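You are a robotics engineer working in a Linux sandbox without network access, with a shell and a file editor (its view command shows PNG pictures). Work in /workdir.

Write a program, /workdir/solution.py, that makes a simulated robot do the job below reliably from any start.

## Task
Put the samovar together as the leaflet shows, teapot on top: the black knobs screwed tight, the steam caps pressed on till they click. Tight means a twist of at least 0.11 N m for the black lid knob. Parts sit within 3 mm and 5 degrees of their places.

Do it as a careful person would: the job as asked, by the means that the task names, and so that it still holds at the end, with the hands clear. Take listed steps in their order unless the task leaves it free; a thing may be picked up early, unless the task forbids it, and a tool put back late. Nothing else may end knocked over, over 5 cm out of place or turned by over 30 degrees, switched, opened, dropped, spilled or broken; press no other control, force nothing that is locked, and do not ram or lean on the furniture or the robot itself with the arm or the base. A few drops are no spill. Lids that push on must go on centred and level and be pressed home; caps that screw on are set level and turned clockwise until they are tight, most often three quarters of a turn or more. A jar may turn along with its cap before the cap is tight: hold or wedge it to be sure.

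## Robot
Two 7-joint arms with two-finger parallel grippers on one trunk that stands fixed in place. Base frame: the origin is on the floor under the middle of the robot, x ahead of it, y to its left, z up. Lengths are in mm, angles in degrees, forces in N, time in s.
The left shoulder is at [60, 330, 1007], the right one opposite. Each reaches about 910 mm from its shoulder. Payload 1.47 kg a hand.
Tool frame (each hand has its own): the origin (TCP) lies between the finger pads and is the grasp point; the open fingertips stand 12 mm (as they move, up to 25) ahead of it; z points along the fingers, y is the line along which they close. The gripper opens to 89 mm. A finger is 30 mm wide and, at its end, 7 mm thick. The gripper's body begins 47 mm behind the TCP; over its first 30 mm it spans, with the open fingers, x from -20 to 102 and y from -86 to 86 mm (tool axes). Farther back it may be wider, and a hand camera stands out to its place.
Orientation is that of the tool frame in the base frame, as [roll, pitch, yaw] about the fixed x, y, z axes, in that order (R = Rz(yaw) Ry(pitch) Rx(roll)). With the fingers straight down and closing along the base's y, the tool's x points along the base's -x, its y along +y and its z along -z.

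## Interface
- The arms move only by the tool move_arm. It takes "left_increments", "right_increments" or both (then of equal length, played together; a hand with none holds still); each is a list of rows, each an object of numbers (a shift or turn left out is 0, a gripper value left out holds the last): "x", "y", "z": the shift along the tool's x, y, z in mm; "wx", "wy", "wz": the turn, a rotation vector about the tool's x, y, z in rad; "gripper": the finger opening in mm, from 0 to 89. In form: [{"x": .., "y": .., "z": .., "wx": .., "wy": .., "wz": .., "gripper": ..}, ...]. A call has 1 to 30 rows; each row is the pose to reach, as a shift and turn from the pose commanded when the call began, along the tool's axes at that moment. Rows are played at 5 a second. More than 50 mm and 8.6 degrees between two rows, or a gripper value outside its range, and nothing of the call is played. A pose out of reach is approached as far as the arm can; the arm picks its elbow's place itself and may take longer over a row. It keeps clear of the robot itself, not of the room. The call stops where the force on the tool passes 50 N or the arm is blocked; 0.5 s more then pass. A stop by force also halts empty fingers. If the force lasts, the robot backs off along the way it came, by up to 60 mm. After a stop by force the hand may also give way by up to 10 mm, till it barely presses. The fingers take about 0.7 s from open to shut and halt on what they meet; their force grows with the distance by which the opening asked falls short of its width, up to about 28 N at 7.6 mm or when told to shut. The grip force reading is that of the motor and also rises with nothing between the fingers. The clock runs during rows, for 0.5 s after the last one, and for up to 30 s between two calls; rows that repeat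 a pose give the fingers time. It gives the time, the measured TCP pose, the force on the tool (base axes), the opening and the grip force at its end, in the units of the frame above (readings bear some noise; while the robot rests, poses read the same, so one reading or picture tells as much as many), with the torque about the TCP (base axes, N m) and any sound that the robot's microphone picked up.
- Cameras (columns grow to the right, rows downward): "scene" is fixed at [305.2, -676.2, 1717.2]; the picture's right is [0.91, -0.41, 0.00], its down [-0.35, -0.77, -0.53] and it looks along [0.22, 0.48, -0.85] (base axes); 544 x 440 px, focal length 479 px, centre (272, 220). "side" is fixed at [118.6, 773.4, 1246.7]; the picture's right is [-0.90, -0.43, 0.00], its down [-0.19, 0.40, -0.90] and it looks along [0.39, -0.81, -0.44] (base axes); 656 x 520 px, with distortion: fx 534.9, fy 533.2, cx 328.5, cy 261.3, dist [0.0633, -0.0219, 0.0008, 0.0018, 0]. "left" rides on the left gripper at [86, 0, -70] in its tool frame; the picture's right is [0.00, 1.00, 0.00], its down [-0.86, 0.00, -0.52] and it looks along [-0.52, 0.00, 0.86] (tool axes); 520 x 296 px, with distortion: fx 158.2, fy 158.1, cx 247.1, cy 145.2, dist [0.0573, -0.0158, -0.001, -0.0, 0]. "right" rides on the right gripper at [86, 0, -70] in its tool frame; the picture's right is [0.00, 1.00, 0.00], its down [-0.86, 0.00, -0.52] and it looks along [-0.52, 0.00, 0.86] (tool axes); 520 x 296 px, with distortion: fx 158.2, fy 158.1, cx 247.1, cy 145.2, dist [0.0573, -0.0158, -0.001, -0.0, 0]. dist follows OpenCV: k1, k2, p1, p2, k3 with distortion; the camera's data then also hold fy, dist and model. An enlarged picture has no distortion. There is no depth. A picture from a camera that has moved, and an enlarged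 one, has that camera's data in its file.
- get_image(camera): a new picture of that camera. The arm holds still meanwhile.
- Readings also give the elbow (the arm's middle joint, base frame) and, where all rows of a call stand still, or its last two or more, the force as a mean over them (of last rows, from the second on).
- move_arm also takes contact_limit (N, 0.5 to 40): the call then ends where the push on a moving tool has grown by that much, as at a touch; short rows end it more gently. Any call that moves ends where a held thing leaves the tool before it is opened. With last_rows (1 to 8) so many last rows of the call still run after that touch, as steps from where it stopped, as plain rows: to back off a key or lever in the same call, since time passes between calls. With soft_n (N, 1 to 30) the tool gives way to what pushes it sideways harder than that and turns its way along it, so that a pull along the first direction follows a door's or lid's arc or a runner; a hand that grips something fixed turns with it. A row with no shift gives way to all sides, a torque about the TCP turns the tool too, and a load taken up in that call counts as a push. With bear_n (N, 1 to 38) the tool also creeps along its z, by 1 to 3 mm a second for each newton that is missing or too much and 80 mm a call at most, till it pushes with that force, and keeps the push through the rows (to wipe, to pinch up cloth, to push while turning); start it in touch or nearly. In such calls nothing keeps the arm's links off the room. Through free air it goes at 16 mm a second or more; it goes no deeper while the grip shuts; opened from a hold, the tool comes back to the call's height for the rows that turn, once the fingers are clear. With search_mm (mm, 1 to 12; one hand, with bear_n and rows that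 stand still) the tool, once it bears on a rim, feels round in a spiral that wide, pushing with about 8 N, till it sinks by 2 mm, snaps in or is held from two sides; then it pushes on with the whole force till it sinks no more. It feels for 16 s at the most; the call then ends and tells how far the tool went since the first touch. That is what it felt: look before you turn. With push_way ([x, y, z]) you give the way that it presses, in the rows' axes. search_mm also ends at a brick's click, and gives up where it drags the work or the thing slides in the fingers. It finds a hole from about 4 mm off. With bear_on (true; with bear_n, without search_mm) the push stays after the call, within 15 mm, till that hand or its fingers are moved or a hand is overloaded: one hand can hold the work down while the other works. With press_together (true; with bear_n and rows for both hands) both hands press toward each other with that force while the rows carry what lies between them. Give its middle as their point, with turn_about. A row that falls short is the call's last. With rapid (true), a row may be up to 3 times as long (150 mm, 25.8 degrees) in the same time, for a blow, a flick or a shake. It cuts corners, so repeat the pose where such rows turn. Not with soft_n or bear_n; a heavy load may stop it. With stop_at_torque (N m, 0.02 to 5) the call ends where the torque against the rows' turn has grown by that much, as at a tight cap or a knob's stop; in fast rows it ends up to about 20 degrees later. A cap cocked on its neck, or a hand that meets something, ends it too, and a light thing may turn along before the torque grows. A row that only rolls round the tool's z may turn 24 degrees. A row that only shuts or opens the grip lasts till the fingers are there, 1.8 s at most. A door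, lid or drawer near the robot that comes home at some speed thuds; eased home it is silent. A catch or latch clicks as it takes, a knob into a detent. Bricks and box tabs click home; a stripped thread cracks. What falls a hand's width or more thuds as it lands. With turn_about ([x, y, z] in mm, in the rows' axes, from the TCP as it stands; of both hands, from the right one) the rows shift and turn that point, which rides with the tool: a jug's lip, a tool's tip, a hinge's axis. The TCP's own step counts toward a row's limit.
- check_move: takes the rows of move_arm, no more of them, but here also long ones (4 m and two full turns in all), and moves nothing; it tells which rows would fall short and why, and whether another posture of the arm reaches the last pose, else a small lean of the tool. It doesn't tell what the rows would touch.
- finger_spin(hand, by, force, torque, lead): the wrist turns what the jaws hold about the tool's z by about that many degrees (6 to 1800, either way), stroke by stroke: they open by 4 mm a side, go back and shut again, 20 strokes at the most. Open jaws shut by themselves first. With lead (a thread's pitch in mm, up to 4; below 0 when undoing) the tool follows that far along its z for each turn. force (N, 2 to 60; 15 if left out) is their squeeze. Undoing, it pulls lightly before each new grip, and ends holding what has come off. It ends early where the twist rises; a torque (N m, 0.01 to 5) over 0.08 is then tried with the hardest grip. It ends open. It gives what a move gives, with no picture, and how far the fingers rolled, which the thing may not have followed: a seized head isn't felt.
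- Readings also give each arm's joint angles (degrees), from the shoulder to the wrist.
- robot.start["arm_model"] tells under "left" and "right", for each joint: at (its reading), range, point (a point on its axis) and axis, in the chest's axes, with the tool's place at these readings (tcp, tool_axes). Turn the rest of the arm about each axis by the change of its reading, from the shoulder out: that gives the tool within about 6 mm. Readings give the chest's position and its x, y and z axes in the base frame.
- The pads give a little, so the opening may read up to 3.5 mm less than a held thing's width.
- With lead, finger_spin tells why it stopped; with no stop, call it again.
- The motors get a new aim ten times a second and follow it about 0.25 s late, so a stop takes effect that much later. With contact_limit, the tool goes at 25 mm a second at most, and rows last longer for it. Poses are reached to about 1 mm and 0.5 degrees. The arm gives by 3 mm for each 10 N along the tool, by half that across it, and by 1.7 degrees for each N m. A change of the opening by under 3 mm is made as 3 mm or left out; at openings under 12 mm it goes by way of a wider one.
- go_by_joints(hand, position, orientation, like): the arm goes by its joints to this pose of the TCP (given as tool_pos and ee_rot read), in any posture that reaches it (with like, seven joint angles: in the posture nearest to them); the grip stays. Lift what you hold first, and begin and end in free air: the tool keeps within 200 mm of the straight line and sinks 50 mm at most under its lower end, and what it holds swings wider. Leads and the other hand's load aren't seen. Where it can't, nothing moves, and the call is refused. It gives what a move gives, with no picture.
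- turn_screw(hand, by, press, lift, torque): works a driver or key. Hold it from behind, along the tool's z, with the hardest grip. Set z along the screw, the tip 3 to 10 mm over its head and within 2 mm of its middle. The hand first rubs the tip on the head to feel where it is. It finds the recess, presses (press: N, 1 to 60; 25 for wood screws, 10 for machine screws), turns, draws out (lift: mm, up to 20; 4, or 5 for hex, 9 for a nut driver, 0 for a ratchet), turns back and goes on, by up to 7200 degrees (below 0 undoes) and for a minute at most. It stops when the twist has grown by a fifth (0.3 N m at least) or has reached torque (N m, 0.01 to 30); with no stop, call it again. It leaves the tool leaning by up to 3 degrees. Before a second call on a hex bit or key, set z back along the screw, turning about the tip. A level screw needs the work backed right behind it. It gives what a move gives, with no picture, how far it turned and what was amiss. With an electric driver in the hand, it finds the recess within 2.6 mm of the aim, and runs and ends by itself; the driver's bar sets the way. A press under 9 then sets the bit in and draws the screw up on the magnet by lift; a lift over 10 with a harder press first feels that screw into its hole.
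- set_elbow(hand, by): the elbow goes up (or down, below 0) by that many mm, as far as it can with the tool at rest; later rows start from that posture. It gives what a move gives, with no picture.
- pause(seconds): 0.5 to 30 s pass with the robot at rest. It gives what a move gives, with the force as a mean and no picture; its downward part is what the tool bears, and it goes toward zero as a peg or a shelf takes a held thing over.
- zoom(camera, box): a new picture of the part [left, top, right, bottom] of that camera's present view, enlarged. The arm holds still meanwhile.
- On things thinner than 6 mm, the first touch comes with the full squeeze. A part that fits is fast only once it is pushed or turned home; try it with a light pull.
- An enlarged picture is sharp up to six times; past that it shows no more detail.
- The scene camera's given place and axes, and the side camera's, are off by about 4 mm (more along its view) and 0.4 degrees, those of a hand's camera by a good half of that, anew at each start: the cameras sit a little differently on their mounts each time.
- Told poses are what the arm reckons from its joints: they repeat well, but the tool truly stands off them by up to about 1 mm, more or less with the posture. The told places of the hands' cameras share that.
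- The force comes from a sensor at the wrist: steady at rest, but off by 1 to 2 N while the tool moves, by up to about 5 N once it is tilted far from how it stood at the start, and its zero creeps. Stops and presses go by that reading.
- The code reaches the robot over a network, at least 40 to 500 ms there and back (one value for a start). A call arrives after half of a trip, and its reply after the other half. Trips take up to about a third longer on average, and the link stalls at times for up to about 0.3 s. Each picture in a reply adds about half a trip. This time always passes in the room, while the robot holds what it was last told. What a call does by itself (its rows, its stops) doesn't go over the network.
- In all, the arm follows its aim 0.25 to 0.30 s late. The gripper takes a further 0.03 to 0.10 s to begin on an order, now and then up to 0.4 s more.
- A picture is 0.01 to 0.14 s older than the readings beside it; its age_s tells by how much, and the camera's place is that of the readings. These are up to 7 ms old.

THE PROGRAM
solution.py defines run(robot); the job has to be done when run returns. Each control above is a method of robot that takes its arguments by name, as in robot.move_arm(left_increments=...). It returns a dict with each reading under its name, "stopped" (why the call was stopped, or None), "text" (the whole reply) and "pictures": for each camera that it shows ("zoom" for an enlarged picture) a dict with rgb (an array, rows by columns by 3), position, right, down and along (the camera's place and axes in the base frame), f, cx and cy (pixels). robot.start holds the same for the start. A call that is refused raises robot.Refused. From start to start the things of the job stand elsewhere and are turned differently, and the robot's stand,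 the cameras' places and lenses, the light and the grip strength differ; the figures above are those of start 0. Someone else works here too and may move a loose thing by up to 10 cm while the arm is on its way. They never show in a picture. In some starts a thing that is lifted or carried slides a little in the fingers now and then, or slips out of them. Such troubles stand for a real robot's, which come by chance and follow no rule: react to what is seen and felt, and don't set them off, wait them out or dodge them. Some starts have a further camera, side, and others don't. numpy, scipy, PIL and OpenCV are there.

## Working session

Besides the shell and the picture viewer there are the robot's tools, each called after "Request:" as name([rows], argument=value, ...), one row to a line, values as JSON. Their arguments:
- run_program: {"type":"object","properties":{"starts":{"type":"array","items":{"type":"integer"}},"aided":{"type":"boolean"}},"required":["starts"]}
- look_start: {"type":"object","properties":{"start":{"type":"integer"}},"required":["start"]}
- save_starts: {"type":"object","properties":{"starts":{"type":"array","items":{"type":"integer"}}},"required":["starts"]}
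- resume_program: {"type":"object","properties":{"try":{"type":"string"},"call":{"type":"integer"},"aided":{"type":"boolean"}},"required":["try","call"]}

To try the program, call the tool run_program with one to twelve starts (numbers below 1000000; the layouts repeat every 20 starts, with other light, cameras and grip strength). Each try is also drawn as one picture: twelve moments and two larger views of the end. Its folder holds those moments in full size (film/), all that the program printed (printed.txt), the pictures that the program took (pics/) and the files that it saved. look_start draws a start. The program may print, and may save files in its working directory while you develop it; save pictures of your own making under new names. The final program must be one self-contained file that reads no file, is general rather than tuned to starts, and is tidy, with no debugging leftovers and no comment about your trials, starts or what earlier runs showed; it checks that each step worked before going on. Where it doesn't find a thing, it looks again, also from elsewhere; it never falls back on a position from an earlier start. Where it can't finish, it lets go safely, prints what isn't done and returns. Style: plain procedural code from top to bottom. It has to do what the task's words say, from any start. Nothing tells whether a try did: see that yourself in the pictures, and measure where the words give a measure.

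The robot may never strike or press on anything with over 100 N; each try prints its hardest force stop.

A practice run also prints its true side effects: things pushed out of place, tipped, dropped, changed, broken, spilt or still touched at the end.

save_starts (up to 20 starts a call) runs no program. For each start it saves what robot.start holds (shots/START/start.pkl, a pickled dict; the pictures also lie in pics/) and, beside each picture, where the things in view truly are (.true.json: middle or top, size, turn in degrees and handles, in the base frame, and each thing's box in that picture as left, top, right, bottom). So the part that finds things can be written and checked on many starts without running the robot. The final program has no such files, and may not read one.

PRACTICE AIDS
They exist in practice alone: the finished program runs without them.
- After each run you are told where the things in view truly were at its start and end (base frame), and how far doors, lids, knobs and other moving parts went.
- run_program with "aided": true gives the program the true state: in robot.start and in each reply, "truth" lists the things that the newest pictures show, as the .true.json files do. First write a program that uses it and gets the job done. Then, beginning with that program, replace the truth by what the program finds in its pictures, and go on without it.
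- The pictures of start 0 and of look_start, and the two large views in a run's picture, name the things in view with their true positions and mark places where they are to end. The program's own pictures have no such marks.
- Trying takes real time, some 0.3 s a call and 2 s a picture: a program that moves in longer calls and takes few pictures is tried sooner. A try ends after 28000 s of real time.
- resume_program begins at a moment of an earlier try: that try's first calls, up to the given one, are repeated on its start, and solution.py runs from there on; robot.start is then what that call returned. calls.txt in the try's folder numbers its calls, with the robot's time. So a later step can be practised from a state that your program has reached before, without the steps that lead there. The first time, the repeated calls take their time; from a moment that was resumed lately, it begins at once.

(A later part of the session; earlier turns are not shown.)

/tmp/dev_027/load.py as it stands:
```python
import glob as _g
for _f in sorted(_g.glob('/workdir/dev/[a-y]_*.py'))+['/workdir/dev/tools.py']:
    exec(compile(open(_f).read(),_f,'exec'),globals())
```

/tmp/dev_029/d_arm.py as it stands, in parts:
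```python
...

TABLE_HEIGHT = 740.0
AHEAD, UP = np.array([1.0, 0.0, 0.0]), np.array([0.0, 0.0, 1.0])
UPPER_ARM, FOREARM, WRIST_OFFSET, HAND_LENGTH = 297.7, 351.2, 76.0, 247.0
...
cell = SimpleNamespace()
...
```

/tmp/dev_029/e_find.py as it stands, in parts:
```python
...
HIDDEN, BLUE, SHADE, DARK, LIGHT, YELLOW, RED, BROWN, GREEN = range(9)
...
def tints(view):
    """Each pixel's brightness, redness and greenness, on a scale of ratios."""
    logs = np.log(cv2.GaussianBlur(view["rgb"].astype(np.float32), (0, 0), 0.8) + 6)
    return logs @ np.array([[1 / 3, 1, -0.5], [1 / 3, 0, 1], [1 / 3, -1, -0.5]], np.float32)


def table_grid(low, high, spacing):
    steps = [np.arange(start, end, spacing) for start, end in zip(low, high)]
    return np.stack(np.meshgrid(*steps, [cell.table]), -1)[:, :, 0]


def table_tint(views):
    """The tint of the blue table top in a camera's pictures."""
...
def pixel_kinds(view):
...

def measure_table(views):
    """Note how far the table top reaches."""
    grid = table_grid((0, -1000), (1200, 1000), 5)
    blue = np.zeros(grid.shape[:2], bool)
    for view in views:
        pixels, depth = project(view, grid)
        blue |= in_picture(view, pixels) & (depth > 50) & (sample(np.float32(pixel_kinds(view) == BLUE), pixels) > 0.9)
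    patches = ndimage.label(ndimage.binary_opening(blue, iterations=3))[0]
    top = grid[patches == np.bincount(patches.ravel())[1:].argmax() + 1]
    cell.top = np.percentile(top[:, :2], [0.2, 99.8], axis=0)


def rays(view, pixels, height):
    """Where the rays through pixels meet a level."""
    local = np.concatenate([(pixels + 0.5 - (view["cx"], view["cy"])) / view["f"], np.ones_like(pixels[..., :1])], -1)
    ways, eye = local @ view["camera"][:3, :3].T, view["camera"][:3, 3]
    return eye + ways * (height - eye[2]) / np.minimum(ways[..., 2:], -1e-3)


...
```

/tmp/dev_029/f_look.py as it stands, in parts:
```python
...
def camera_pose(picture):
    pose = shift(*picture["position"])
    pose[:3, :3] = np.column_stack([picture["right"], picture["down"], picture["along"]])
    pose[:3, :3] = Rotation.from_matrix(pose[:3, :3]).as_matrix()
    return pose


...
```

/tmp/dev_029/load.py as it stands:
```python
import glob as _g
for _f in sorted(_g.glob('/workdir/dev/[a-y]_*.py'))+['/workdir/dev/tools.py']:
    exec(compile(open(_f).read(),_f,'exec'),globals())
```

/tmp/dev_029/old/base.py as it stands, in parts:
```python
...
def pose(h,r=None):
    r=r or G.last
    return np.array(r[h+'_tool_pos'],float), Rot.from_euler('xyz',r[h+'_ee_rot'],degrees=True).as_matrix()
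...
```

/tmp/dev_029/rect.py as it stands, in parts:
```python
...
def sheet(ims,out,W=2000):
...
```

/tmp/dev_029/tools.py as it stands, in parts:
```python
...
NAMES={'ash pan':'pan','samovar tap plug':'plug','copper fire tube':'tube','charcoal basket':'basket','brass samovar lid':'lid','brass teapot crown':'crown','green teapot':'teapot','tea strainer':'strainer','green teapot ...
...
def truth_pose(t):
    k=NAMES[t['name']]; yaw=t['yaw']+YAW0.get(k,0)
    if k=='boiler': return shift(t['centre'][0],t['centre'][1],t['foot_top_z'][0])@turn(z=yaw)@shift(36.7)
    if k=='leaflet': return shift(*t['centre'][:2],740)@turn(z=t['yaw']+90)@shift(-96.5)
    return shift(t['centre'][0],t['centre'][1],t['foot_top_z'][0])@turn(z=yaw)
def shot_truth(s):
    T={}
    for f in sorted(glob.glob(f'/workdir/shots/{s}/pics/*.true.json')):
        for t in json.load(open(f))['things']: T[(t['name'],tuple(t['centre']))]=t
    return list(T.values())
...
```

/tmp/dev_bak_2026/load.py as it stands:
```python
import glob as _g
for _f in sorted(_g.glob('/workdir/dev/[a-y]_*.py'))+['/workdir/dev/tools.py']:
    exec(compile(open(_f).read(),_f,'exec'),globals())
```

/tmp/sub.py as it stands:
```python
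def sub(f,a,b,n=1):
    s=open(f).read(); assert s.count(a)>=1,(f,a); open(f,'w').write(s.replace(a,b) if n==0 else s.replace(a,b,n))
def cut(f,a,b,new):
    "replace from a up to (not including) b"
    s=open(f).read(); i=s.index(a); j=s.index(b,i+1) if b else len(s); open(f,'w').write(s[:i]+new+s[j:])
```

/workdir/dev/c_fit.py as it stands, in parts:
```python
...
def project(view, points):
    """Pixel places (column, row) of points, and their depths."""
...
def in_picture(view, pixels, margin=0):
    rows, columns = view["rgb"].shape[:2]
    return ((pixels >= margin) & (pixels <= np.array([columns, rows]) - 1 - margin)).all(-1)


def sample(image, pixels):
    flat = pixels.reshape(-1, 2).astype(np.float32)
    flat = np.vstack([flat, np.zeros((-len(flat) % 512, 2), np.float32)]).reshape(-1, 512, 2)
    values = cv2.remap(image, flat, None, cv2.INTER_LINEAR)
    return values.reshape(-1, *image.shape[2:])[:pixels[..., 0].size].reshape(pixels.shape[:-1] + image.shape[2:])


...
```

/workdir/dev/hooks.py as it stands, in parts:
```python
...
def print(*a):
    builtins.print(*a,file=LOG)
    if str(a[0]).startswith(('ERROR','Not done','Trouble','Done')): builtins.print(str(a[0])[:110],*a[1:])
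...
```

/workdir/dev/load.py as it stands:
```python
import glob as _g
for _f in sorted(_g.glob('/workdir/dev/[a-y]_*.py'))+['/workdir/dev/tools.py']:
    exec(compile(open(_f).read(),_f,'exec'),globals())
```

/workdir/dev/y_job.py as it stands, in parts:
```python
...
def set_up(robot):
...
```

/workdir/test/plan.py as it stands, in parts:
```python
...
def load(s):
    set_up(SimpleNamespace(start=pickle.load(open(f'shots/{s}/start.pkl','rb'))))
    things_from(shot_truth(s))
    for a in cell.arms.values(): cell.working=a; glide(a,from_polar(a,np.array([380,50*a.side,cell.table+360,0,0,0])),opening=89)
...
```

```bash
cd /workdir && cat > test/table2.py <<'EOF'
exec(open('dev/load.py').read())
ims=[]
for s in map(int,sys.argv[1:]):
    st=pickle.load(open(f'shots/{s}/start.pkl','rb'))
    set_up(SimpleNamespace(start=st))
    views=[dict(arm.lens,arm=arm,camera=camera_pose(arm.lens)) for arm in cell.arms.values()]
    for v in views: v['arm'].tint=table_tint([v])
    measure_table(views)
    b=[truth_pose(t) for t in shot_truth(s) if NAMES.get(t['name'])=='boiler'][0][:2,3]
    print(s,(cell.top-b-[[-275,-600],[325,600]]).round().ravel(),[v['arm'].tint for v in views])
    for v in views:
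        ims.append(Image.fromarray(v['rgb'])); ims.append(Image.fromarray(np.uint8((pixel_kinds(v)==BLUE)*255)).convert('RGB'))
sheet(ims[:4],W=1050)
EOF
python test/table2.py 117 $(seq 0 19)
```

```text
117 [ 15.   5. 425.  -5.] [array([ 4.81, -0.23,  0.01], dtype=float32), array([ 4.85, -0.24,  0.02], dtype=float32)]
0 [  5.   0. -10.   0.] [array([ 5.03, -0.27,  0.01], dtype=float32), array([ 5.01, -0.37,  0.02], dtype=float32)]
1 [ 10.  10. -10.   0.] [array([ 4.86, -0.38,  0.03], dtype=float32), array([ 4.8 , -0.35,  0.02], dtype=float32)]
2 [ 10.   5. -15.  -5.] [array([ 4.71, -0.34,  0.01], dtype=float32), array([ 4.72, -0.33, -0.  ], dtype=float32)]
3 [ 10.  -5.  -5. -10.] [array([ 4.86, -0.32,  0.05], dtype=float32), array([ 4.74, -0.36,  0.03], dtype=float32)]
4 [  5.  10. -10.  -5.] [array([ 4.89, -0.33,  0.02], dtype=float32), array([ 4.65, -0.19,  0.01], dtype=float32)]
5 [  5.   5. -15.  -5.] [array([ 4.89, -0.26,  0.04], dtype=float32), array([ 4.69, -0.19,  0.02], dtype=float32)]
6 [ 5.  0. -5.  0.] [array([ 4.82, -0.31,  0.01], dtype=float32), array([ 4.66, -0.37,  0.02], dtype=float32)]
7 [30.  0. -5.  0.] [array([ 4.86, -0.28,  0.06], dtype=float32), array([ 4.65, -0.26,  0.03], dtype=float32)]
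8 [10.  5. -5.  0.] [array([ 5.12, -0.31,  0.02], dtype=float32), array([ 4.97, -0.33,  0.03], dtype=float32)]
9 [  5.   5. -18.  -5.] [array([ 5.01, -0.35,  0.04], dtype=float32), array([ 4.91, -0.32,  0.02], dtype=float32)]
10 [10. 10. -5.  5.] [array([ 4.99, -0.38,  0.04], dtype=float32), array([ 4.71, -0.4 ,  0.02], dtype=float32)]
11 [40. -5. -5. -5.] [array([ 4.94, -0.24,  0.03], dtype=float32), array([ 4.92, -0.36,  0.04], dtype=float32)]
12 [ 35.   5. -10. -10.] [array([ 4.77, -0.3 ,  0.02], dtype=float32), array([ 4.77, -0.31,  0.01], dtype=float32)]
13 [ 10.   5. -15.  -5.] [array([ 4.85, -0.29,  0.05], dtype=float32), array([ 4.7 , -0.27,  0.02], dtype=float32)]
14 [  0.  -5. -10.   5.] [array([ 4.93, -0.26,  0.03], dtype=float32), array([ 4.94, -0.26,  0.03], dtype=float32)]
15 [10. 10.  0.  5.] [array([ 5.07, -0.35,  0.01], dtype=float32), array([ 5.02, -0.28,  0.01], dtype=float32)]
16 [  5.   0. -10.   0.] [array([ 4.89, -0.42,  0.04], dtype=float32), array([ 4.89, -0.4 ,  0.06], dtype=float32)]
17 [95.  5.  0.  0.] [array([ 4.81, -0.23,  0.02], dtype=float32), array([ 4.9 , -0.23,  0.01], dtype=float32)]
18 [  5.  -5. -10.  -5.] [array([ 5.02, -0.34,  0.  ], dtype=float32), array([ 4.75, -0.52,  0.03], dtype=float32)]
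19 [  5.   5. -10.   5.] [array([ 5.03, -0.29,  0.03], dtype=float32), array([ 4.78, -0.32,  0.02], dtype=float32)]
```

View /workdir/pics/m.png

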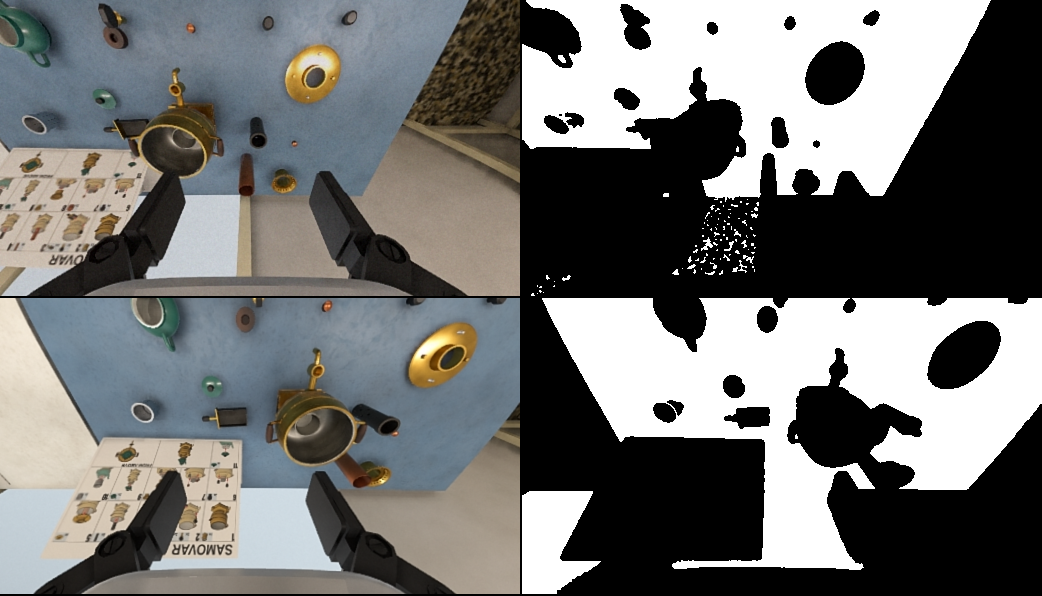

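Request:
save_starts(starts=[1000,1001,1002,1003,1004,1005,1006,1007,1008,1009,1010,1011,1012,1013,1014,1015,1016,1017,1018,1019])

```text
shots/1000: start.pkl, pics/000_scene.true.json, pics/000_right.true.json, pics/000_left.true.json, pics/000_side.true.json
shots/1001: start.pkl, pics/000_scene.true.json, pics/000_right.true.json, pics/000_left.true.json, pics/000_side.true.json
shots/1002: start.pkl, pics/000_scene.true.json, pics/000_right.true.json, pics/000_left.true.json, pics/000_side.true.json
shots/1003: start.pkl, pics/000_scene.true.json, pics/000_right.true.json, pics/000_left.true.json, pics/000_side.true.json
shots/1004: start.pkl, pics/000_scene.true.json, pics/000_right.true.json, pics/000_left.true.json, pics/000_side.true.json
shots/1005: start.pkl, pics/000_scene.true.json, pics/000_right.true.json, pics/000_left.true.json, pics/000_side.true.json
shots/1006: start.pkl, pics/000_scene.true.json, pics/000_right.true.json, pics/000_left.true.json, pics/000_side.true.json
shots/1007: start.pkl, pics/000_scene.true.json, pics/000_right.true.json, pics/000_left.true.json, pics/000_side.true.json
shots/1008: start.pkl, pics/000_scene.true.json, pics/000_right.true.json, pics/000_left.true.json, pics/000_side.true.json
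shots/1009: start.pkl, pics/000_scene.true.json, pics/000_right.true.json, pics/000_left.true.json, pics/000_side.true.json
shots/1010: start.pkl, pics/000_scene.true.json, pics/000_right.true.json, pics/000_left.true.json, pics/000_side.true.json
shots/1011: start.pkl, pics/000_scene.true.json, pics/000_right.true.json, pics/000_left.true.json, pics/000_side.true.json
shots/1012: start.pkl, pics/000_scene.true.json, pics/000_right.true.json, pics/000_left.true.json, pics/000_side.true.json
shots/1013: start.pkl, pics/000_scene.true.json, pics/000_right.true.json, pics/000_left.true.json, pics/000_side.true.json
shots/1014: start.pkl, pics/000_scene.true.json, pics/000_right.true.json, pics/000_left.true.json, pics/000_side.true.json
shots/1015: start.pkl, pics/000_scene.true.json, pics/000_right.true.json, pics/000_left.true.json, pics/000_side.true.json
shots/1016: start.pkl, pics/000_scene.true.json, pics/000_right.true.json, pics/000_left.true.json, pics/000_side.true.json
shots/1017: start.pkl, pics/000_scene.true.json, pics/000_right.true.json, pics/000_left.true.json, pics/000_side.true.json
shots/1018: start.pkl, pics/000_scene.true.json, pics/000_right.true.json, pics/000_left.true.json, pics/000_side.true.json
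shots/1019: start.pkl, pics/000_scene.true.json, pics/000_right.true.json, pics/000_left.true.json, pics/000_side.true.json
```

Request:
save_starts(starts=[1020,1021,1022,1023,1024,1025,1026,1027,1028,1029,1030,1031,1032,1033,1034,1035,1036,1037,1038,1039])

```text
shots/1020: start.pkl, pics/000_scene.true.json, pics/000_right.true.json, pics/000_left.true.json, pics/000_side.true.json
shots/1021: start.pkl, pics/000_scene.true.json, pics/000_right.true.json, pics/000_left.true.json, pics/000_side.true.json
shots/1022: start.pkl, pics/000_scene.true.json, pics/000_right.true.json, pics/000_left.true.json, pics/000_side.true.json
shots/1023: start.pkl, pics/000_scene.true.json, pics/000_right.true.json, pics/000_left.true.json, pics/000_side.true.json
shots/1024: start.pkl, pics/000_scene.true.json, pics/000_right.true.json, pics/000_left.true.json, pics/000_side.true.json
shots/1025: start.pkl, pics/000_scene.true.json, pics/000_right.true.json, pics/000_left.true.json, pics/000_side.true.json
shots/1026: start.pkl, pics/000_scene.true.json, pics/000_right.true.json, pics/000_left.true.json, pics/000_side.true.json
shots/1027: start.pkl, pics/000_scene.true.json, pics/000_right.true.json, pics/000_left.true.json, pics/000_side.true.json
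shots/1028: start.pkl, pics/000_scene.true.json, pics/000_right.true.json, pics/000_left.true.json, pics/000_side.true.json
shots/1029: start.pkl, pics/000_scene.true.json, pics/000_right.true.json, pics/000_left.true.json, pics/000_side.true.json
shots/1030: start.pkl, pics/000_scene.true.json, pics/000_right.true.json, pics/000_left.true.json, pics/000_side.true.json
shots/1031: start.pkl, pics/000_scene.true.json, pics/000_right.true.json, pics/000_left.true.json, pics/000_side.true.json
shots/1032: start.pkl, pics/000_scene.true.json, pics/000_right.true.json, pics/000_left.true.json, pics/000_side.true.json
shots/1033: start.pkl, pics/000_scene.true.json, pics/000_right.true.json, pics/000_left.true.json, pics/000_side.true.json
shots/1034: start.pkl, pics/000_scene.true.json, pics/000_right.true.json, pics/000_left.true.json, pics/000_side.true.json
shots/1035: start.pkl, pics/000_scene.true.json, pics/000_right.true.json, pics/000_left.true.json, pics/000_side.true.json
shots/1036: start.pkl, pics/000_scene.true.json, pics/000_right.true.json, pics/000_left.true.json, pics/000_side.true.json
shots/1037: start.pkl, pics/000_scene.true.json, pics/000_right.true.json, pics/000_left.true.json, pics/000_side.true.json
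shots/1038: start.pkl, pics/000_scene.true.json, pics/000_right.true.json, pics/000_left.true.json, pics/000_side.true.json
shots/1039: start.pkl, pics/000_scene.true.json, pics/000_right.true.json, pics/000_left.true.json, pics/000_side.true.json
```

Request:
save_starts(starts=[1040,1041,1042,1043,1044,1045,1046,1047,1048,1049,1050,1051,1052,1053,1054,1055,1056,1057,1058,1059])

```text
shots/1040: start.pkl, pics/000_scene.true.json, pics/000_right.true.json, pics/000_left.true.json, pics/000_side.true.json
shots/1041: start.pkl, pics/000_scene.true.json, pics/000_right.true.json, pics/000_left.true.json, pics/000_side.true.json
shots/1042: start.pkl, pics/000_scene.true.json, pics/000_right.true.json, pics/000_left.true.json, pics/000_side.true.json
shots/1043: start.pkl, pics/000_scene.true.json, pics/000_right.true.json, pics/000_left.true.json, pics/000_side.true.json
shots/1044: start.pkl, pics/000_scene.true.json, pics/000_right.true.json, pics/000_left.true.json, pics/000_side.true.json
shots/1045: start.pkl, pics/000_scene.true.json, pics/000_right.true.json, pics/000_left.true.json, pics/000_side.true.json
shots/1046: start.pkl, pics/000_scene.true.json, pics/000_right.true.json, pics/000_left.true.json, pics/000_side.true.json
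shots/1047: start.pkl, pics/000_scene.true.json, pics/000_right.true.json, pics/000_left.true.json, pics/000_side.true.json
shots/1048: start.pkl, pics/000_scene.true.json, pics/000_right.true.json, pics/000_left.true.json, pics/000_side.true.json
shots/1049: start.pkl, pics/000_scene.true.json, pics/000_right.true.json, pics/000_left.true.json, pics/000_side.true.json
shots/1050: start.pkl, pics/000_scene.true.json, pics/000_right.true.json, pics/000_left.true.json, pics/000_side.true.json
shots/1051: start.pkl, pics/000_scene.true.json, pics/000_right.true.json, pics/000_left.true.json, pics/000_side.true.json
shots/1052: start.pkl, pics/000_scene.true.json, pics/000_right.true.json, pics/000_left.true.json, pics/000_side.true.json
shots/1053: start.pkl, pics/000_scene.true.json, pics/000_right.true.json, pics/000_left.true.json, pics/000_side.true.json
shots/1054: start.pkl, pics/000_scene.true.json, pics/000_right.true.json, pics/000_left.true.json, pics/000_side.true.json
shots/1055: start.pkl, pics/000_scene.true.json, pics/000_right.true.json, pics/000_left.true.json, pics/000_side.true.json
shots/1056: start.pkl, pics/000_scene.true.json, pics/000_right.true.json, pics/000_left.true.json, pics/000_side.true.json
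shots/1057: start.pkl, pics/000_scene.true.json, pics/000_right.true.json, pics/000_left.true.json, pics/000_side.true.json
shots/1058: start.pkl, pics/000_scene.true.json, pics/000_right.true.json, pics/000_left.true.json, pics/000_side.true.json
shots/1059: start.pkl, pics/000_scene.true.json, pics/000_right.true.json, pics/000_left.true.json, pics/000_side.true.json
```

```bash
cd /workdir && cat > test/table3.py <<'EOF'
exec(open('dev/load.py').read())
rows=[];E=[]
for s in [117,*range(20),*range(1000,1060)]:
    st=pickle.load(open(f'shots/{s}/start.pkl','rb'))
    set_up(SimpleNamespace(start=st))
    views=[dict(arm.lens,arm=arm,camera=camera_pose(arm.lens)) for arm in cell.arms.values()]
    for v in views: v['arm'].tint=table_tint([v])
    measure_table(views)
    b=[truth_pose(t) for t in shot_truth(s) if NAMES.get(t['name'])=='boiler'][0][:2,3]
    e=(cell.top-b-[[-275,-600],[325,600]]).round().ravel(); E.append(e)
    for v in views:
        T=tints(v)-v['arm'].tint; r=[s]
        for lo,hi in (((-270,-595),(320,595)),((340,-800),(700,800))):
            g=table_grid(b+lo,b+hi,5).reshape(-1,3); px,d=project(v,g); t=sample(T,px[in_picture(v,px)&(d>50)])
            t=t[(abs(t[:,1])<(0.17 if lo[0]<0 else 0.3))&(abs(t[:,2])<0.055)&(t[:,0]>-0.45)]
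            r+=list(np.percentile(t[:,0],[90,99])) if lo[0]<0 else [len(t),*np.median(t,0)] if len(t) else [0,0,0,0]
        rows.append(r)
    if abs(e[1:]).max()>25 or e[0]<-15: print(s,e)
R=np.array(rows); print('table bright 90/99',np.percentile(R[:,1:3],[50,95,100],axis=0).T)
m=R[:,3]>500; print('window',m.sum(),np.percentile(R[m,4:],[0,5,50,95,100],axis=0).T); print('err',np.percentile(E,[0,5,50,95,100],axis=0).T)
EOF
python test/table3.py
```

```text
117 [ 15.   5. 425.  -5.]
table bright 90/99 [[0.12 0.2  0.3 ]
 [0.2  0.28 0.37]]
window 74 [[ 0.47  0.52  0.59  0.66  0.74]
 [ 0.15  0.18  0.26  0.3   0.3 ]
 [-0.03 -0.03 -0.02 -0.01 -0.01]]
err [[  0.   5.  10.  45. 110.]
 [ -5.  -5.   5.  10.  15.]
 [-20. -15. -10.   0. 425.]
 [-15. -10.  -5.   5.  10.]]
```

```bash
cd /workdir && python - <<'EOF'
exec(open('/tmp/sub.py').read())
cut('dev/e_find.py','def measure_table(','def rays(','''def measure_table(views):
    """Note where the table top is: where its outline takes in the most of its blue and the least of all else.
    The window behind it is of a like blue, but brighter."""
    grid = table_grid((-100, -1000), (1300, 1000), 5)
    seen, blue = np.zeros((2, *grid.shape[:2]), bool)
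    for view in views:
        pixels, depth = project(view, grid)
        inside = in_picture(view, pixels) & (depth > 50)
        like = (pixel_kinds(view) == BLUE) & (tints(view)[..., 0] < view["arm"].tint[0] + 0.4)
        seen, blue = seen | inside, blue | inside & (sample(np.float32(like), pixels) > 0.5)
    merit = ndimage.uniform_filter(blue - 0.25 * seen, TABLE_SIZE[::-1] // 5, mode="constant")
    cell.top = grid.reshape(-1, 3)[merit.argmax(), :2] + np.outer([-0.5, 0.5], TABLE_SIZE - 12)


''')
sub('dev/d_arm.py','TABLE_HEIGHT = 740.0\n','TABLE_HEIGHT, TABLE_SIZE = 740.0, np.array([600, 1200])\n')
EOF
python test/table3.py | tail -6; sed -i 's/tint\[0\] + 0.4)/tint[0] + 9.4)/' dev/e_find.py; echo "without the brightness bound:"; python test/table3.py | tail -4;  sed -i 's/tint\[0\] + 9.4)/tint[0] + 0.4)/' dev/e_find.py
cat > test/table4.py <<'EOF'
exec(open('dev/load.py').read())
E=[]
for run in sorted(glob.glob('runs/031*')+glob.glob('runs/029*')):
    V=[v for v in pickle.load(open(run+'/views.pkl','rb')) if v[1]=='stock']
    if not V: continue
    st=pickle.load(open(run+'/state_0.pkl','rb'))[0]; cell.table=740
    views=[dict(v,arm=SimpleNamespace(tint=v['tint'])) for v in V[0][3]]
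    measure_table(views); b=st['boiler'].pose[:2,3]
    E.append(np.r_[(cell.top-b-[[-275,-600],[325,600]]).ravel(),(V[0][5]-b-[[-275,-600],[325,600]]).ravel()])
print(np.percentile(E,[0,50,100],axis=0).round())
EOF
python test/table4.py
```

```text
 [ 0.15  0.18  0.26  0.3   0.3 ]
 [-0.03 -0.03 -0.02 -0.01 -0.01]]
err [[ -4.   1.   6.  11.  16.]
 [  1.   1.  11.  16.  21.]
 [-16. -11.  -6.  -1.   4.]
 [-11. -11.  -1.   4.   9.]]
without the brightness bound:
err [[ -4.   1.   6.  11.  16.]
 [  1.   1.  11.  16.  21.]
 [-16. -11.  -6.  -1.   4.]
 [-11. -11.  -1.   4.   9.]]
[[ 10.   5.  -2.  -7.   4.  -5. -11.  -6.]
 [ 11.   7.  -1.  -5.   5.   5. -10.  -5.]
 [ 16.  12.   4.  -0.  11.  10.  -4.   0.]]
```

```bash
cd /workdir && sed -n '/== state 9/,$p' runs/031_start120/log.txt | grep -v caught | cut -c1-200 | head -80
```

```text
  == state 9 at call 480
STEP crown final  left [670.4 378.3 796.5 | az 45.0 lean 24.0] [643.4 -58.7 994.5 | az -29.7 lean 24.0] [  -0.   52.   73.   67.  -56.   87. -118.] real 1041
    #483 t963 go_by_joints left n0 {'hand': 'left', 'position': [304.6, 620.8, 1101.7], 'orientation': [179.9, -0.19999999999998755, 49.9], 'like': [-50, -25, 0, 115, 0, 88, 0]} p[304.6, 620.6, 1102.0
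  fit74 #485 locate crown share 0.92 d[-0.62  0.13 -0.11  0.    0.    0.  ] -> [671.7 380.4 740.7 | az 45.0 lean 0.0]
    #487 t971 move_arm left n2 {'contact_limit': 3} p[669.8, 379.3, 796.8] F[-1.3, 0.1, -0.4] T[0.0, -0.22, -0.02] o88.8 g0.0  
  fit75 #490 check_hold crown share 0.89 d[ 0.44  0.5   0.19  0.08 -0.2   0.11] -> [671.7 380.4 785.0 | az 45.1 lean 0.2]
    #491 t976 move_arm left n20 {} p[679.6, 321.4, 896.2] F[-1.1, -0.4, -0.6] T[0.07, -0.2, 0.02] o0.0 g17.5 stopped in row 5 (left hand): the held thing left the tool 
Trouble with the teapot crown: stopped in row 5 (left hand): the held thing left the tool
  recover #491
    #492 t978 pause left n0 {'seconds': 1} p[679.6, 321.4, 896.2] F[-1.06, -0.16, -0.59] T[0.05, -0.14, 0.03] o0.0 g17.5  
  look_for crown 8 True [674.5 406.5 766.5 | az 138.9 lean 72.6] L73 1s
  look_for crown 2 True [675.3 407.2 766.0 | az 138.9 lean 72.1] L72 1s
  stock77 #519 missing []
STEP crown relay  left [670.4 411.5 785.2 | az 138.9 lean 0.0] [486.6 364.0 766.9 | az 90.0 lean 61.0] [ 48.  14. -36. 129. -62.  37. 118.] real 1091
  fit78 #521 locate crown share 0.90 d[-0.77 -0.2  -0.49  0.21  0.31 -0.14] -> [674.5 407.0 765.5 | az 138.9 lean 71.7]
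    #523 t1037 move_arm left n3 {'contact_limit': 3} p[669.2, 411.0, 784.7] F[0.0, 0.1, 0.1] T[-0.02, -0.01, 0.04] o88.8 g0.0  
  fit79 #526 check_hold crown share 0.90 d[-0.22 -0.08 -0.64 -0.08 -0.09 -0.06] -> [674.5 406.4 809.8 | az 138.9 lean 71.9]
  fit80 #530 check_hold crown share 0.89 d[ 0.01 -0.04  0.   -0.04 -0.01  0.  ] -> [486.6 377.7 797.2 | az 90.2 lean 11.3]
    #532 t1049 move_arm left n5 {'contact_limit': 2} p[487.0, 363.4, 764.0] F[-2.6, 0.7, -0.2] T[-0.01, -0.16, -0.31] o50.8 g22.3 stopped in row 5 (left hand): touch 
  look_for crown 2 True [490.5 376.9 740.8 | az 0.0 lean 0.0] L0 1s
STEP crown final  left [489.8 374.3 796.5 | az 75.0 lean 24.0] [643.4 -58.7 994.5 | az -29.7 lean 24.0] [ 15.   6. -28. 116.  13.  71.  32.] real 1116
  fit82 #541 locate crown share 0.95 d[-0.05 -0.11 -0.33  0.    0.    0.  ] -> [490.5 376.7 740.5 | az 75.0 lean 0.0]
    #543 t1068 move_arm left n2 {'contact_limit': 3} p[489.5, 374.0, 796.1] F[-1.3, 0.6, 0.0] T[-0.09, -0.18, -0.04] o88.8 g0.1  
  fit83 #546 check_hold crown share 0.92 d[ 0.04  0.37 -0.03  0.13 -0.12  0.1 ] -> [491.1 376.7 785.5 | az 75.1 lean 0.2]
  fit84 #549 sight crown share 0.78 d[-0.4  -0.1  -0.01  0.    0.    0.  ] -> [645.3 -60.2 963.8 | az 0.0 lean 0.0]
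  fit85 #551 check_hold crown share 0.87 d[ 0.18  0.07  0.08  0.11 -0.25 -0.27] -> [645.5 -60.0 982.7 | az -29.9 lean 0.1]
    #554 t1084 move_arm left n5 {'contact_limit': 4} p[642.7, -59.0, 994.9] F[-0.7, -0.6, 0.0] T[0.07, -0.09, 0.1] o84.8 g21.6 stopped in row 5 (left hand): touch 
  fit86 #559 seen_pose crown share 0.90 d[-0.22 -0.39  0.17 -0.19 -0.18 -0.  ] -> [645.1 -60.6 939.0 | az -29.7 lean 0.3]
  fit87 #561 check_plug crown share 0.58 d[-1.22  0.57  0.05  0.02  1.05  0.78] -> [535.2 -60.0 816.5 | az 90.6 lean 1.1]
  == state 10 at call 561
STEP teapot final  right [503.7 -441.3 820.1 | az 98.8 lean 16.0] [645.5 -60.5 1054.1 | az 15.3 lean 16.0] [-48. -19.  -1. 114.  -1.  85.   0.] real 1144
  fit88 #566 locate teapot share 0.80 d[-0.39  0.23 -0.36  0.    0.   -0.09] -> [503.4 -441.4 740.5 | az 173.7 lean 0.0]
    #568 t1111 move_arm right n2 {'contact_limit': 3} p[503.3, -441.9, 819.6] F[-1.4, -0.9, -1.3] T[0.2, -0.2, -0.08] o70.8 g0.1  
  fit89 #571 check_hold teapot share 0.81 d[-0.02 -0.27 -0.55 -0.32 -0.07  0.08] -> [503.1 -441.1 785.0 | az 173.8 lean 0.3]
    #573 t1121 move_arm right n6 {} p[642.7, -126.3, 1114.3] F[-0.9, -0.6, -1.0] T[0.1, -0.19, -0.01] o0.0 g15.8 stopped in row 2 (right hand): the held thing left the tool {'heard': 'thud'}
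Trouble with the teapot: stopped in row 2 (right hand): the held thing left the tool
  recover #573
    #574 t1123 pause right n0 {'seconds': 1} p[642.7, -126.1, 1114.4] F[-1.0, -0.34, -0.91] T[0.09, -0.19, -0.01] o0.0 g15.9  {'heard': 'thud, thud'}
  look_for teapot 8 True [509.3 -291.1 740.8 | az 113.0 lean 0.0] L0 2s
  look_for strainer 8 True NONE 1s
  look_for teapot 2 True [508.9 -290.8 740.8 | az 113.1 lean 0.0] L0 2s
  stock91 #598 missing ['strainer']
  aloft92 #605 strainer 3 [22.0 -50.3 121.8 | az -6.3 lean 41.8] L42 4s
STEP teapot final  right [509.2 -290.5 820.1 | az 53.1 lean 16.0] [645.4 -60.4 1054.1 | az 30.3 lean 16.0] [-56.  52.  89.  90. -19.  65. -58.] real 1212
    #608 t1198 go_by_joints right n0 {'hand': 'right', 'position': [304.6, -621.4, 1100.3], 'orientation': [179.9, -0.2000000000000003, -49.99999999999999], 'like': [-50, -25, 0, 115, 0, 88, 0]} p[304
  fit93 #611 locate teapot share 0.81 d[-0.43 -0.22 -0.35  0.    0.    0.  ] -> [508.5 -291.0 740.5 | az 113.1 lean 0.0]
    #613 t1206 move_arm right n2 {'contact_limit': 3} p[509.0, -291.1, 820.2] F[-1.3, -0.2, -0.9] T[0.08, -0.21, -0.05] o70.8 g0.2  
  fit94 #616 check_hold teapot share 0.88 d[-0.59 -0.53 -0.41 -0.41  0.39 -0.37] -> [508.1 -292.0 784.9 | az 112.7 lean 0.6]
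  fit95 #618 sight teapot share 0.89 d[0.28 1.2  0.01 0.   0.   0.  ] -> [645.4 -59.4 983.8 | az 0.0 lean 0.0]
  fit96 #619 check_hold teapot share 0.83 d[ 1.36  0.66  0.58  0.5  -1.1   0.4 ] -> [646.6 -59.2 1003.6 | az 90.7 lean 1.2]
    #622 t1219 move_arm right n3 {'contact_limit': 4} p[646.1, -59.9, 1054.0] F[-1.1, -0.3, -2.4] T[0.06, -0.17, -0.03] o55.5 g21.9 stopped in row 3 (right hand): touch 
  fit97 #627 seen_pose teapot share 0.81 d[ 0.63 -0.09  0.07  0.3  -0.77 -0.13] -> [646.0 -59.4 974.9 | az 90.2 lean 0.8]
  fit98 #629 check_plug teapot share 0.62 d[ 0.79  1.25  0.21  0.02 -1.58 -0.62] -> [537.2 -59.3 816.6 | az 89.2 lean 1.6]
  == state 11 at call 629
Trouble with the tea strainer: no hand can take it as it lies and bring it to its place
  recover #629
    #630 t1259 pause right n0 {'seconds': 1} p[479.0, -93.4, 953.9] F[-1.18, -0.4, -0.76] T[0.1, -0.22, -0.03] o88.8 g0.0  
  look_for strainer 8 True NONE 0s
  stock99 #652 missing ['strainer']
  aloft100 #660 strainer 3 [1.4 0.6 244.4 | az 89.9 lean 0.9] L1 5s
STEP strainer final  right [645.6 -59.4 1047.3 | az 60.5 lean 24.7] [646.6 -59.3 1065.9 | az 15.2 lean 24.0] [-52.  39.  79.  84.  -1.  70. -67.] real 1628
    #663 t1327 go_by_joints right n0 {'hand': 'right', 'position': [304.8, -621.7, 1101.6], 'orientation': [-179.89999999999998, 0.0, -50.20000000000001], 'like': [-50, -25, 0, 115, 0, 88, 0]} p[305.3
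  fit101 #666 locate strainer share 0.34 d[ 2.63  0.16 -0.16  0.11  0.27  0.  ] -> [648.9 -59.3 985.1 | az 60.2 lean 0.7]
Trouble with the tea strainer: it is not where it was
  recover #666
    #667 t1336 pause right n0 {'seconds': 1} p[641.4, -65.4, 1071.6] F[-1.79, -1.08, -0.82] T[0.18, -0.3, -0.1] o68.8 g0.1  
  look_for strainer 8 True NONE 0s
  stock102 #688 missing ['strainer']
  aloft103 #695 strainer 3 [-1.1 -0.7 304.0 | az 179.6 lean 7.3] L173 6s
STEP strainer relay  right [650.0 -63.1 1053.3 | az 150.0 lean 20.0] [434.1 -133.9 796.2 | az 146.8 lean 20.0] [-50.  65. 104.  81. -37.  78. -47.] real 1687
    #698 t1418 go_by_joints right n0 {'hand': 'right', 'position': [304.4, -621.1, 1100.9], 'orientation': [-179.8, 1.2722218725854067e-14, -49.99999999999999], 'like': [-50, -25, 0, 115, 0, 88, 0]} p
  fit104 #701 locate strainer share 0.50 d[ 0.03  2.88 -1.91 -0.64  2.08  0.13] -> [643.8 -58.0 1042.9 | az -179.9 lean 5.2]
    #703 t1429 move_arm right n3 {'contact_limit': 3} p[650.7, -60.9, 1051.4] F[-0.4, 0.3, -0.6] T[-0.05, -0.11, -0.02] o74.0 g0.1  
Trouble with the tea strainer: the fingers did not close on it
  recover #704
    #705 t1433 pause right n0 {'seconds': 1} p[651.1, -60.1, 1051.6] F[-0.69, -0.59, -0.27] T[-0.05, -0.1, 0.0] o55.5 g21.4  
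    #707 t1437 move_arm right n3 {'contact_limit': 12} p[632.4, -47.9, 1116.8] F[-0.6, 0.4, -0.5] T[-0.05, -0.15, -0.01] o74.5 g0.0  
  look_for strainer 8 True NONE 1s
  stock105 #727 missing ['strainer']
  aloft106 #734 strainer 3 [0.3 0.9 246.2 | az 89.9 lean 0.9] L1 5s
```

```bash
cd /workdir && grep -B16 -A14 "does not sit right" runs/031_start119/log.txt | cut -c1-190; echo ======; sed -n '/== state 1 /,/== state 5/p' runs/031_start118/log.txt | grep "sight\|Trouble\|left the tool\|seen_pose" | cut -c1-190
```

```text
    #249 t505 move_arm right n3 {'contact_limit': 4} p[542.5, 93.1, 958.8] F[-0.2, 0.8, 0.4] T[-0.09, 0.06, 0.01] o22.8 g28.0 stopped in row 3 (right hand): touch 
  caught knob False pull -0.46 lowered 0.0
    #308 t631 move_arm right n10 {'stop_at_torque': 0.06} p[541.2, 93.4, 955.2] F[-1.8, 0.6, -0.4] T[-0.03, -0.01, -0.07] o22.8 g28.0 stopped in row 7 (right hand): the torque grew by the am
  tight after 62 calls [-0.05 -0.02 -0.02] [ 0.69  0.83 -0.45]
  fit46 #315 sight knob share 0.73 d[-1.27  0.71 -4.24  0.    0.    0.  ] -> [542.8 39.7 919.3 | az 0.0 lean 0.0]
  fit47 #315 fit_spin knob share 0.81 d[ 0.    0.    0.    0.    0.   -2.26] -> [542.8 39.7 919.3 | az -2.3 lean 0.0]
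    #317 t640 move_arm right n3 {'contact_limit': 10} p[541.5, 93.1, 955.4] F[2.36, 1.14, -0.13] T[-0.1, -0.04, 0.04] o22.8 g28.4  
  fit48 #319 sight knob share 0.76 d[-0.13  0.37 -4.39  0.    0.    0.  ] -> [542.7 40.0 919.1 | az 0.0 lean 0.0]
  fit49 #319 fit_spin knob share 0.79 d[0.   0.   0.   0.   0.   1.24] -> [542.7 40.0 919.1 | az 1.2 lean 0.0]
    #321 t644 move_arm right n3 {'contact_limit': 10} p[542.1, 93.0, 955.6] F[0.06, 0.63, -0.07] T[-0.07, 0.0, 0.03] o22.8 g27.6  
  fit50 #323 sight knob share 0.64 d[ 0.35  0.21 -2.86  0.    0.    0.  ] -> [543.0 40.2 920.6 | az 0.0 lean 0.0]
  fit51 #323 fit_spin knob share 0.50 d[0.   0.   0.   0.   0.   0.99] -> [543.0 40.2 920.6 | az 1.0 lean 0.0]
    #325 t648 move_arm right n3 {'contact_limit': 10} p[543.4, 92.9, 955.5] F[-0.13, 0.81, -0.11] T[-0.09, -0.02, 0.01] o22.8 g27.7  
  fit52 #327 sight knob share 0.54 d[-0.05 -0.44 -2.55  0.    0.    0.  ] -> [543.0 39.8 920.9 | az 0.0 lean 0.0]
  fit53 #327 fit_spin knob share 0.25 d[ 0.    0.    0.    0.    0.   -0.84] -> [543.0 39.8 920.9 | az -0.8 lean 0.0]
  fit54 #330 seen_pose knob share 0.87 d[ 0.37 -0.27 -4.43  0.08 -0.38 -0.  ] -> [542.4 87.5 915.4 | az 91.1 lean 0.4]
Trouble with the lid knob: it does not sit right
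  recover #330
    #331 t654 pause right n0 {'seconds': 1} p[542.9, 87.4, 1002.2] F[-0.01, 0.81, -0.25] T[-0.08, 0.0, -0.01] o30.4 g0.0  
    #332 t655 move_arm right n1 {'contact_limit': 12} p[542.9, 87.4, 1002.1] F[-0.1, 0.6, -0.2] T[-0.06, -0.02, -0.01] o30.4 g0.1  
    #335 t666 go_by_joints right n0 {'hand': 'right', 'position': [305.6, -621.6, 1100.7], 'orientation': [-179.8, 0.09999999999999377, -49.9], 'like': [-50, -25, 0, 115, 0, 88, 0]} p[305.9,
STEP knob final seated right [351.6 -169.5 779.7 | az -98.0 lean 8.0] [542.5 91.2 959.0 | az 91.8 lean 8.0] [-45. -18.  -4. 114.  -1.  85.   1.] real 722
  fit55 #338 locate knob share 0.87 d[-0.2   0.89 -0.92 -0.39 -0.21 -0.  ] -> [542.4 87.8 918.9 | az 91.8 lean 0.4]
    #340 t678 move_arm right n2 {'contact_limit': 3} p[542.0, 92.2, 957.8] F[-0.1, 0.6, -0.4] T[-0.07, -0.02, -0.01] o39.1 g0.2  
    #342 t683 move_arm right n5 {'stop_at_torque': 0.06} p[542.4, 92.5, 958.0] F[-1.0, 0.7, -0.2] T[-0.03, 0.0, -0.08] o22.8 g28.2 stopped in row 2 (right hand): the torque grew by the amoun
  tight after 4 calls [-0.08 -0.02 -0.01] [ 0.37  0.9  -0.41]
  fit56 #347 sight knob share 0.74 d[0.32 0.12 0.05 0.   0.   0.  ] -> [543.3 39.9 923.5 | az 0.0 lean 0.0]
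  fit57 #347 fit_spin knob share 0.51 d[ 0.    0.    0.    0.    0.   -1.06] -> [543.3 39.9 923.5 | az -1.1 lean 0.0]
    #349 t690 move_arm right n3 {'contact_limit': 10} p[542.1, 91.9, 958.2] F[0.63, 0.96, -0.12] T[-0.09, -0.01, 0.01] o22.8 g28.4  
  fit58 #351 sight knob share 0.73 d[-0.38  0.36  0.01  0.    0.    0.  ] -> [542.9 40.3 923.5 | az 0.0 lean 0.0]
  fit59 #351 fit_spin knob share 0.52 d[0.   0.   0.   0.   0.   0.61] -> [542.9 40.3 923.5 | az 0.6 lean 0.0]
======
  fit14 #118 sight pan share 0.77 d[ 0.28 -0.02 -0.53  0.    0.   -0.26] -> [544.7 37.0 762.1 | az -0.3 lean 0.0]
  fit17 #130 sight pan share 0.76 d[-0.13  0.17 -0.31  0.    0.   -0.09] -> [544.6 37.1 762.3 | az -0.1 lean 0.0]
  fit20 #142 sight pan share 0.77 d[ 0.96  0.73 -0.06  0.    0.    0.13] -> [545.6 37.9 762.5 | az 0.1 lean 0.0]
  fit23 #154 sight pan share 0.76 d[0.08 0.39 0.05 0.   0.   0.13] -> [545.6 38.3 762.6 | az 0.1 lean 0.0]
  fit26 #166 sight pan share 0.77 d[-0.54  0.72 -0.08  0.    0.    0.12] -> [545.1 39.0 762.5 | az 0.1 lean 0.0]
  fit28 #174 sight pan share 0.67 d[ 0.32 -0.14 -0.43  0.    0.    0.66] -> [545.4 38.9 762.2 | az 0.7 lean 0.0]
  fit29 #175 seen_pose pan share 0.66 d[ 0.3  -0.1  -1.5  -0.1   0.18 -0.28] -> [545.5 57.4 752.3 | az -89.5 lean 0.2]
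  fit30 #178 seen_pose pan share 0.70 d[ 0.9  -0.74 -1.68 -0.85  0.01 -0.73] -> [546.1 56.7 752.1 | az -90.0 lean 0.8]
  fit33 #191 sight tube share 0.82 d[ 0.55 -0.13 -0.28  0.    0.    0.  ] -> [545.2 91.7 880.3 | az 0.0 lean 0.0]
  fit36 #201 seen_pose tube share 0.78 d[ 0.22  0.88 -0.44  0.02 -0.09  0.  ] -> [545.5 92.6 810.1 | az 0.8 lean 0.1]
  fit39 #210 sight basket share 0.75 d[-0.13 -0.46  0.25  0.    0.    0.  ] -> [545.3 92.1 955.8 | az 0.0 lean 0.0]
  fit41 #219 seen_pose basket share 0.88 d[-0.    0.52 -0.19  0.04 -0.01 -0.  ] -> [545.3 92.7 855.4 | az 0.8 lean 0.0]
    #228 t432 move_arm left n20 {} p[595.9, 323.3, 936.1] F[0.3, -0.1, -0.2] T[0.0, 0.07, -0.02] o0.0 g20.0 stopped in row 8 (left hand): the held thing left the tool {'heard': 'thud'}
Trouble with the samovar lid: stopped in row 8 (left hand): the held thing left the tool
  fit48 #265 sight lid share 0.67 d[-0.25 -0.02 -0.22  0.    0.    0.  ] -> [545.1 92.1 967.4 | az 0.0 lean 0.0]
  fit50 #275 seen_pose lid share 0.91 d[ 0.53  0.02 -0.17 -0.27 -0.09 -0.08] -> [545.6 92.1 908.4 | az -179.3 lean 0.3]
```

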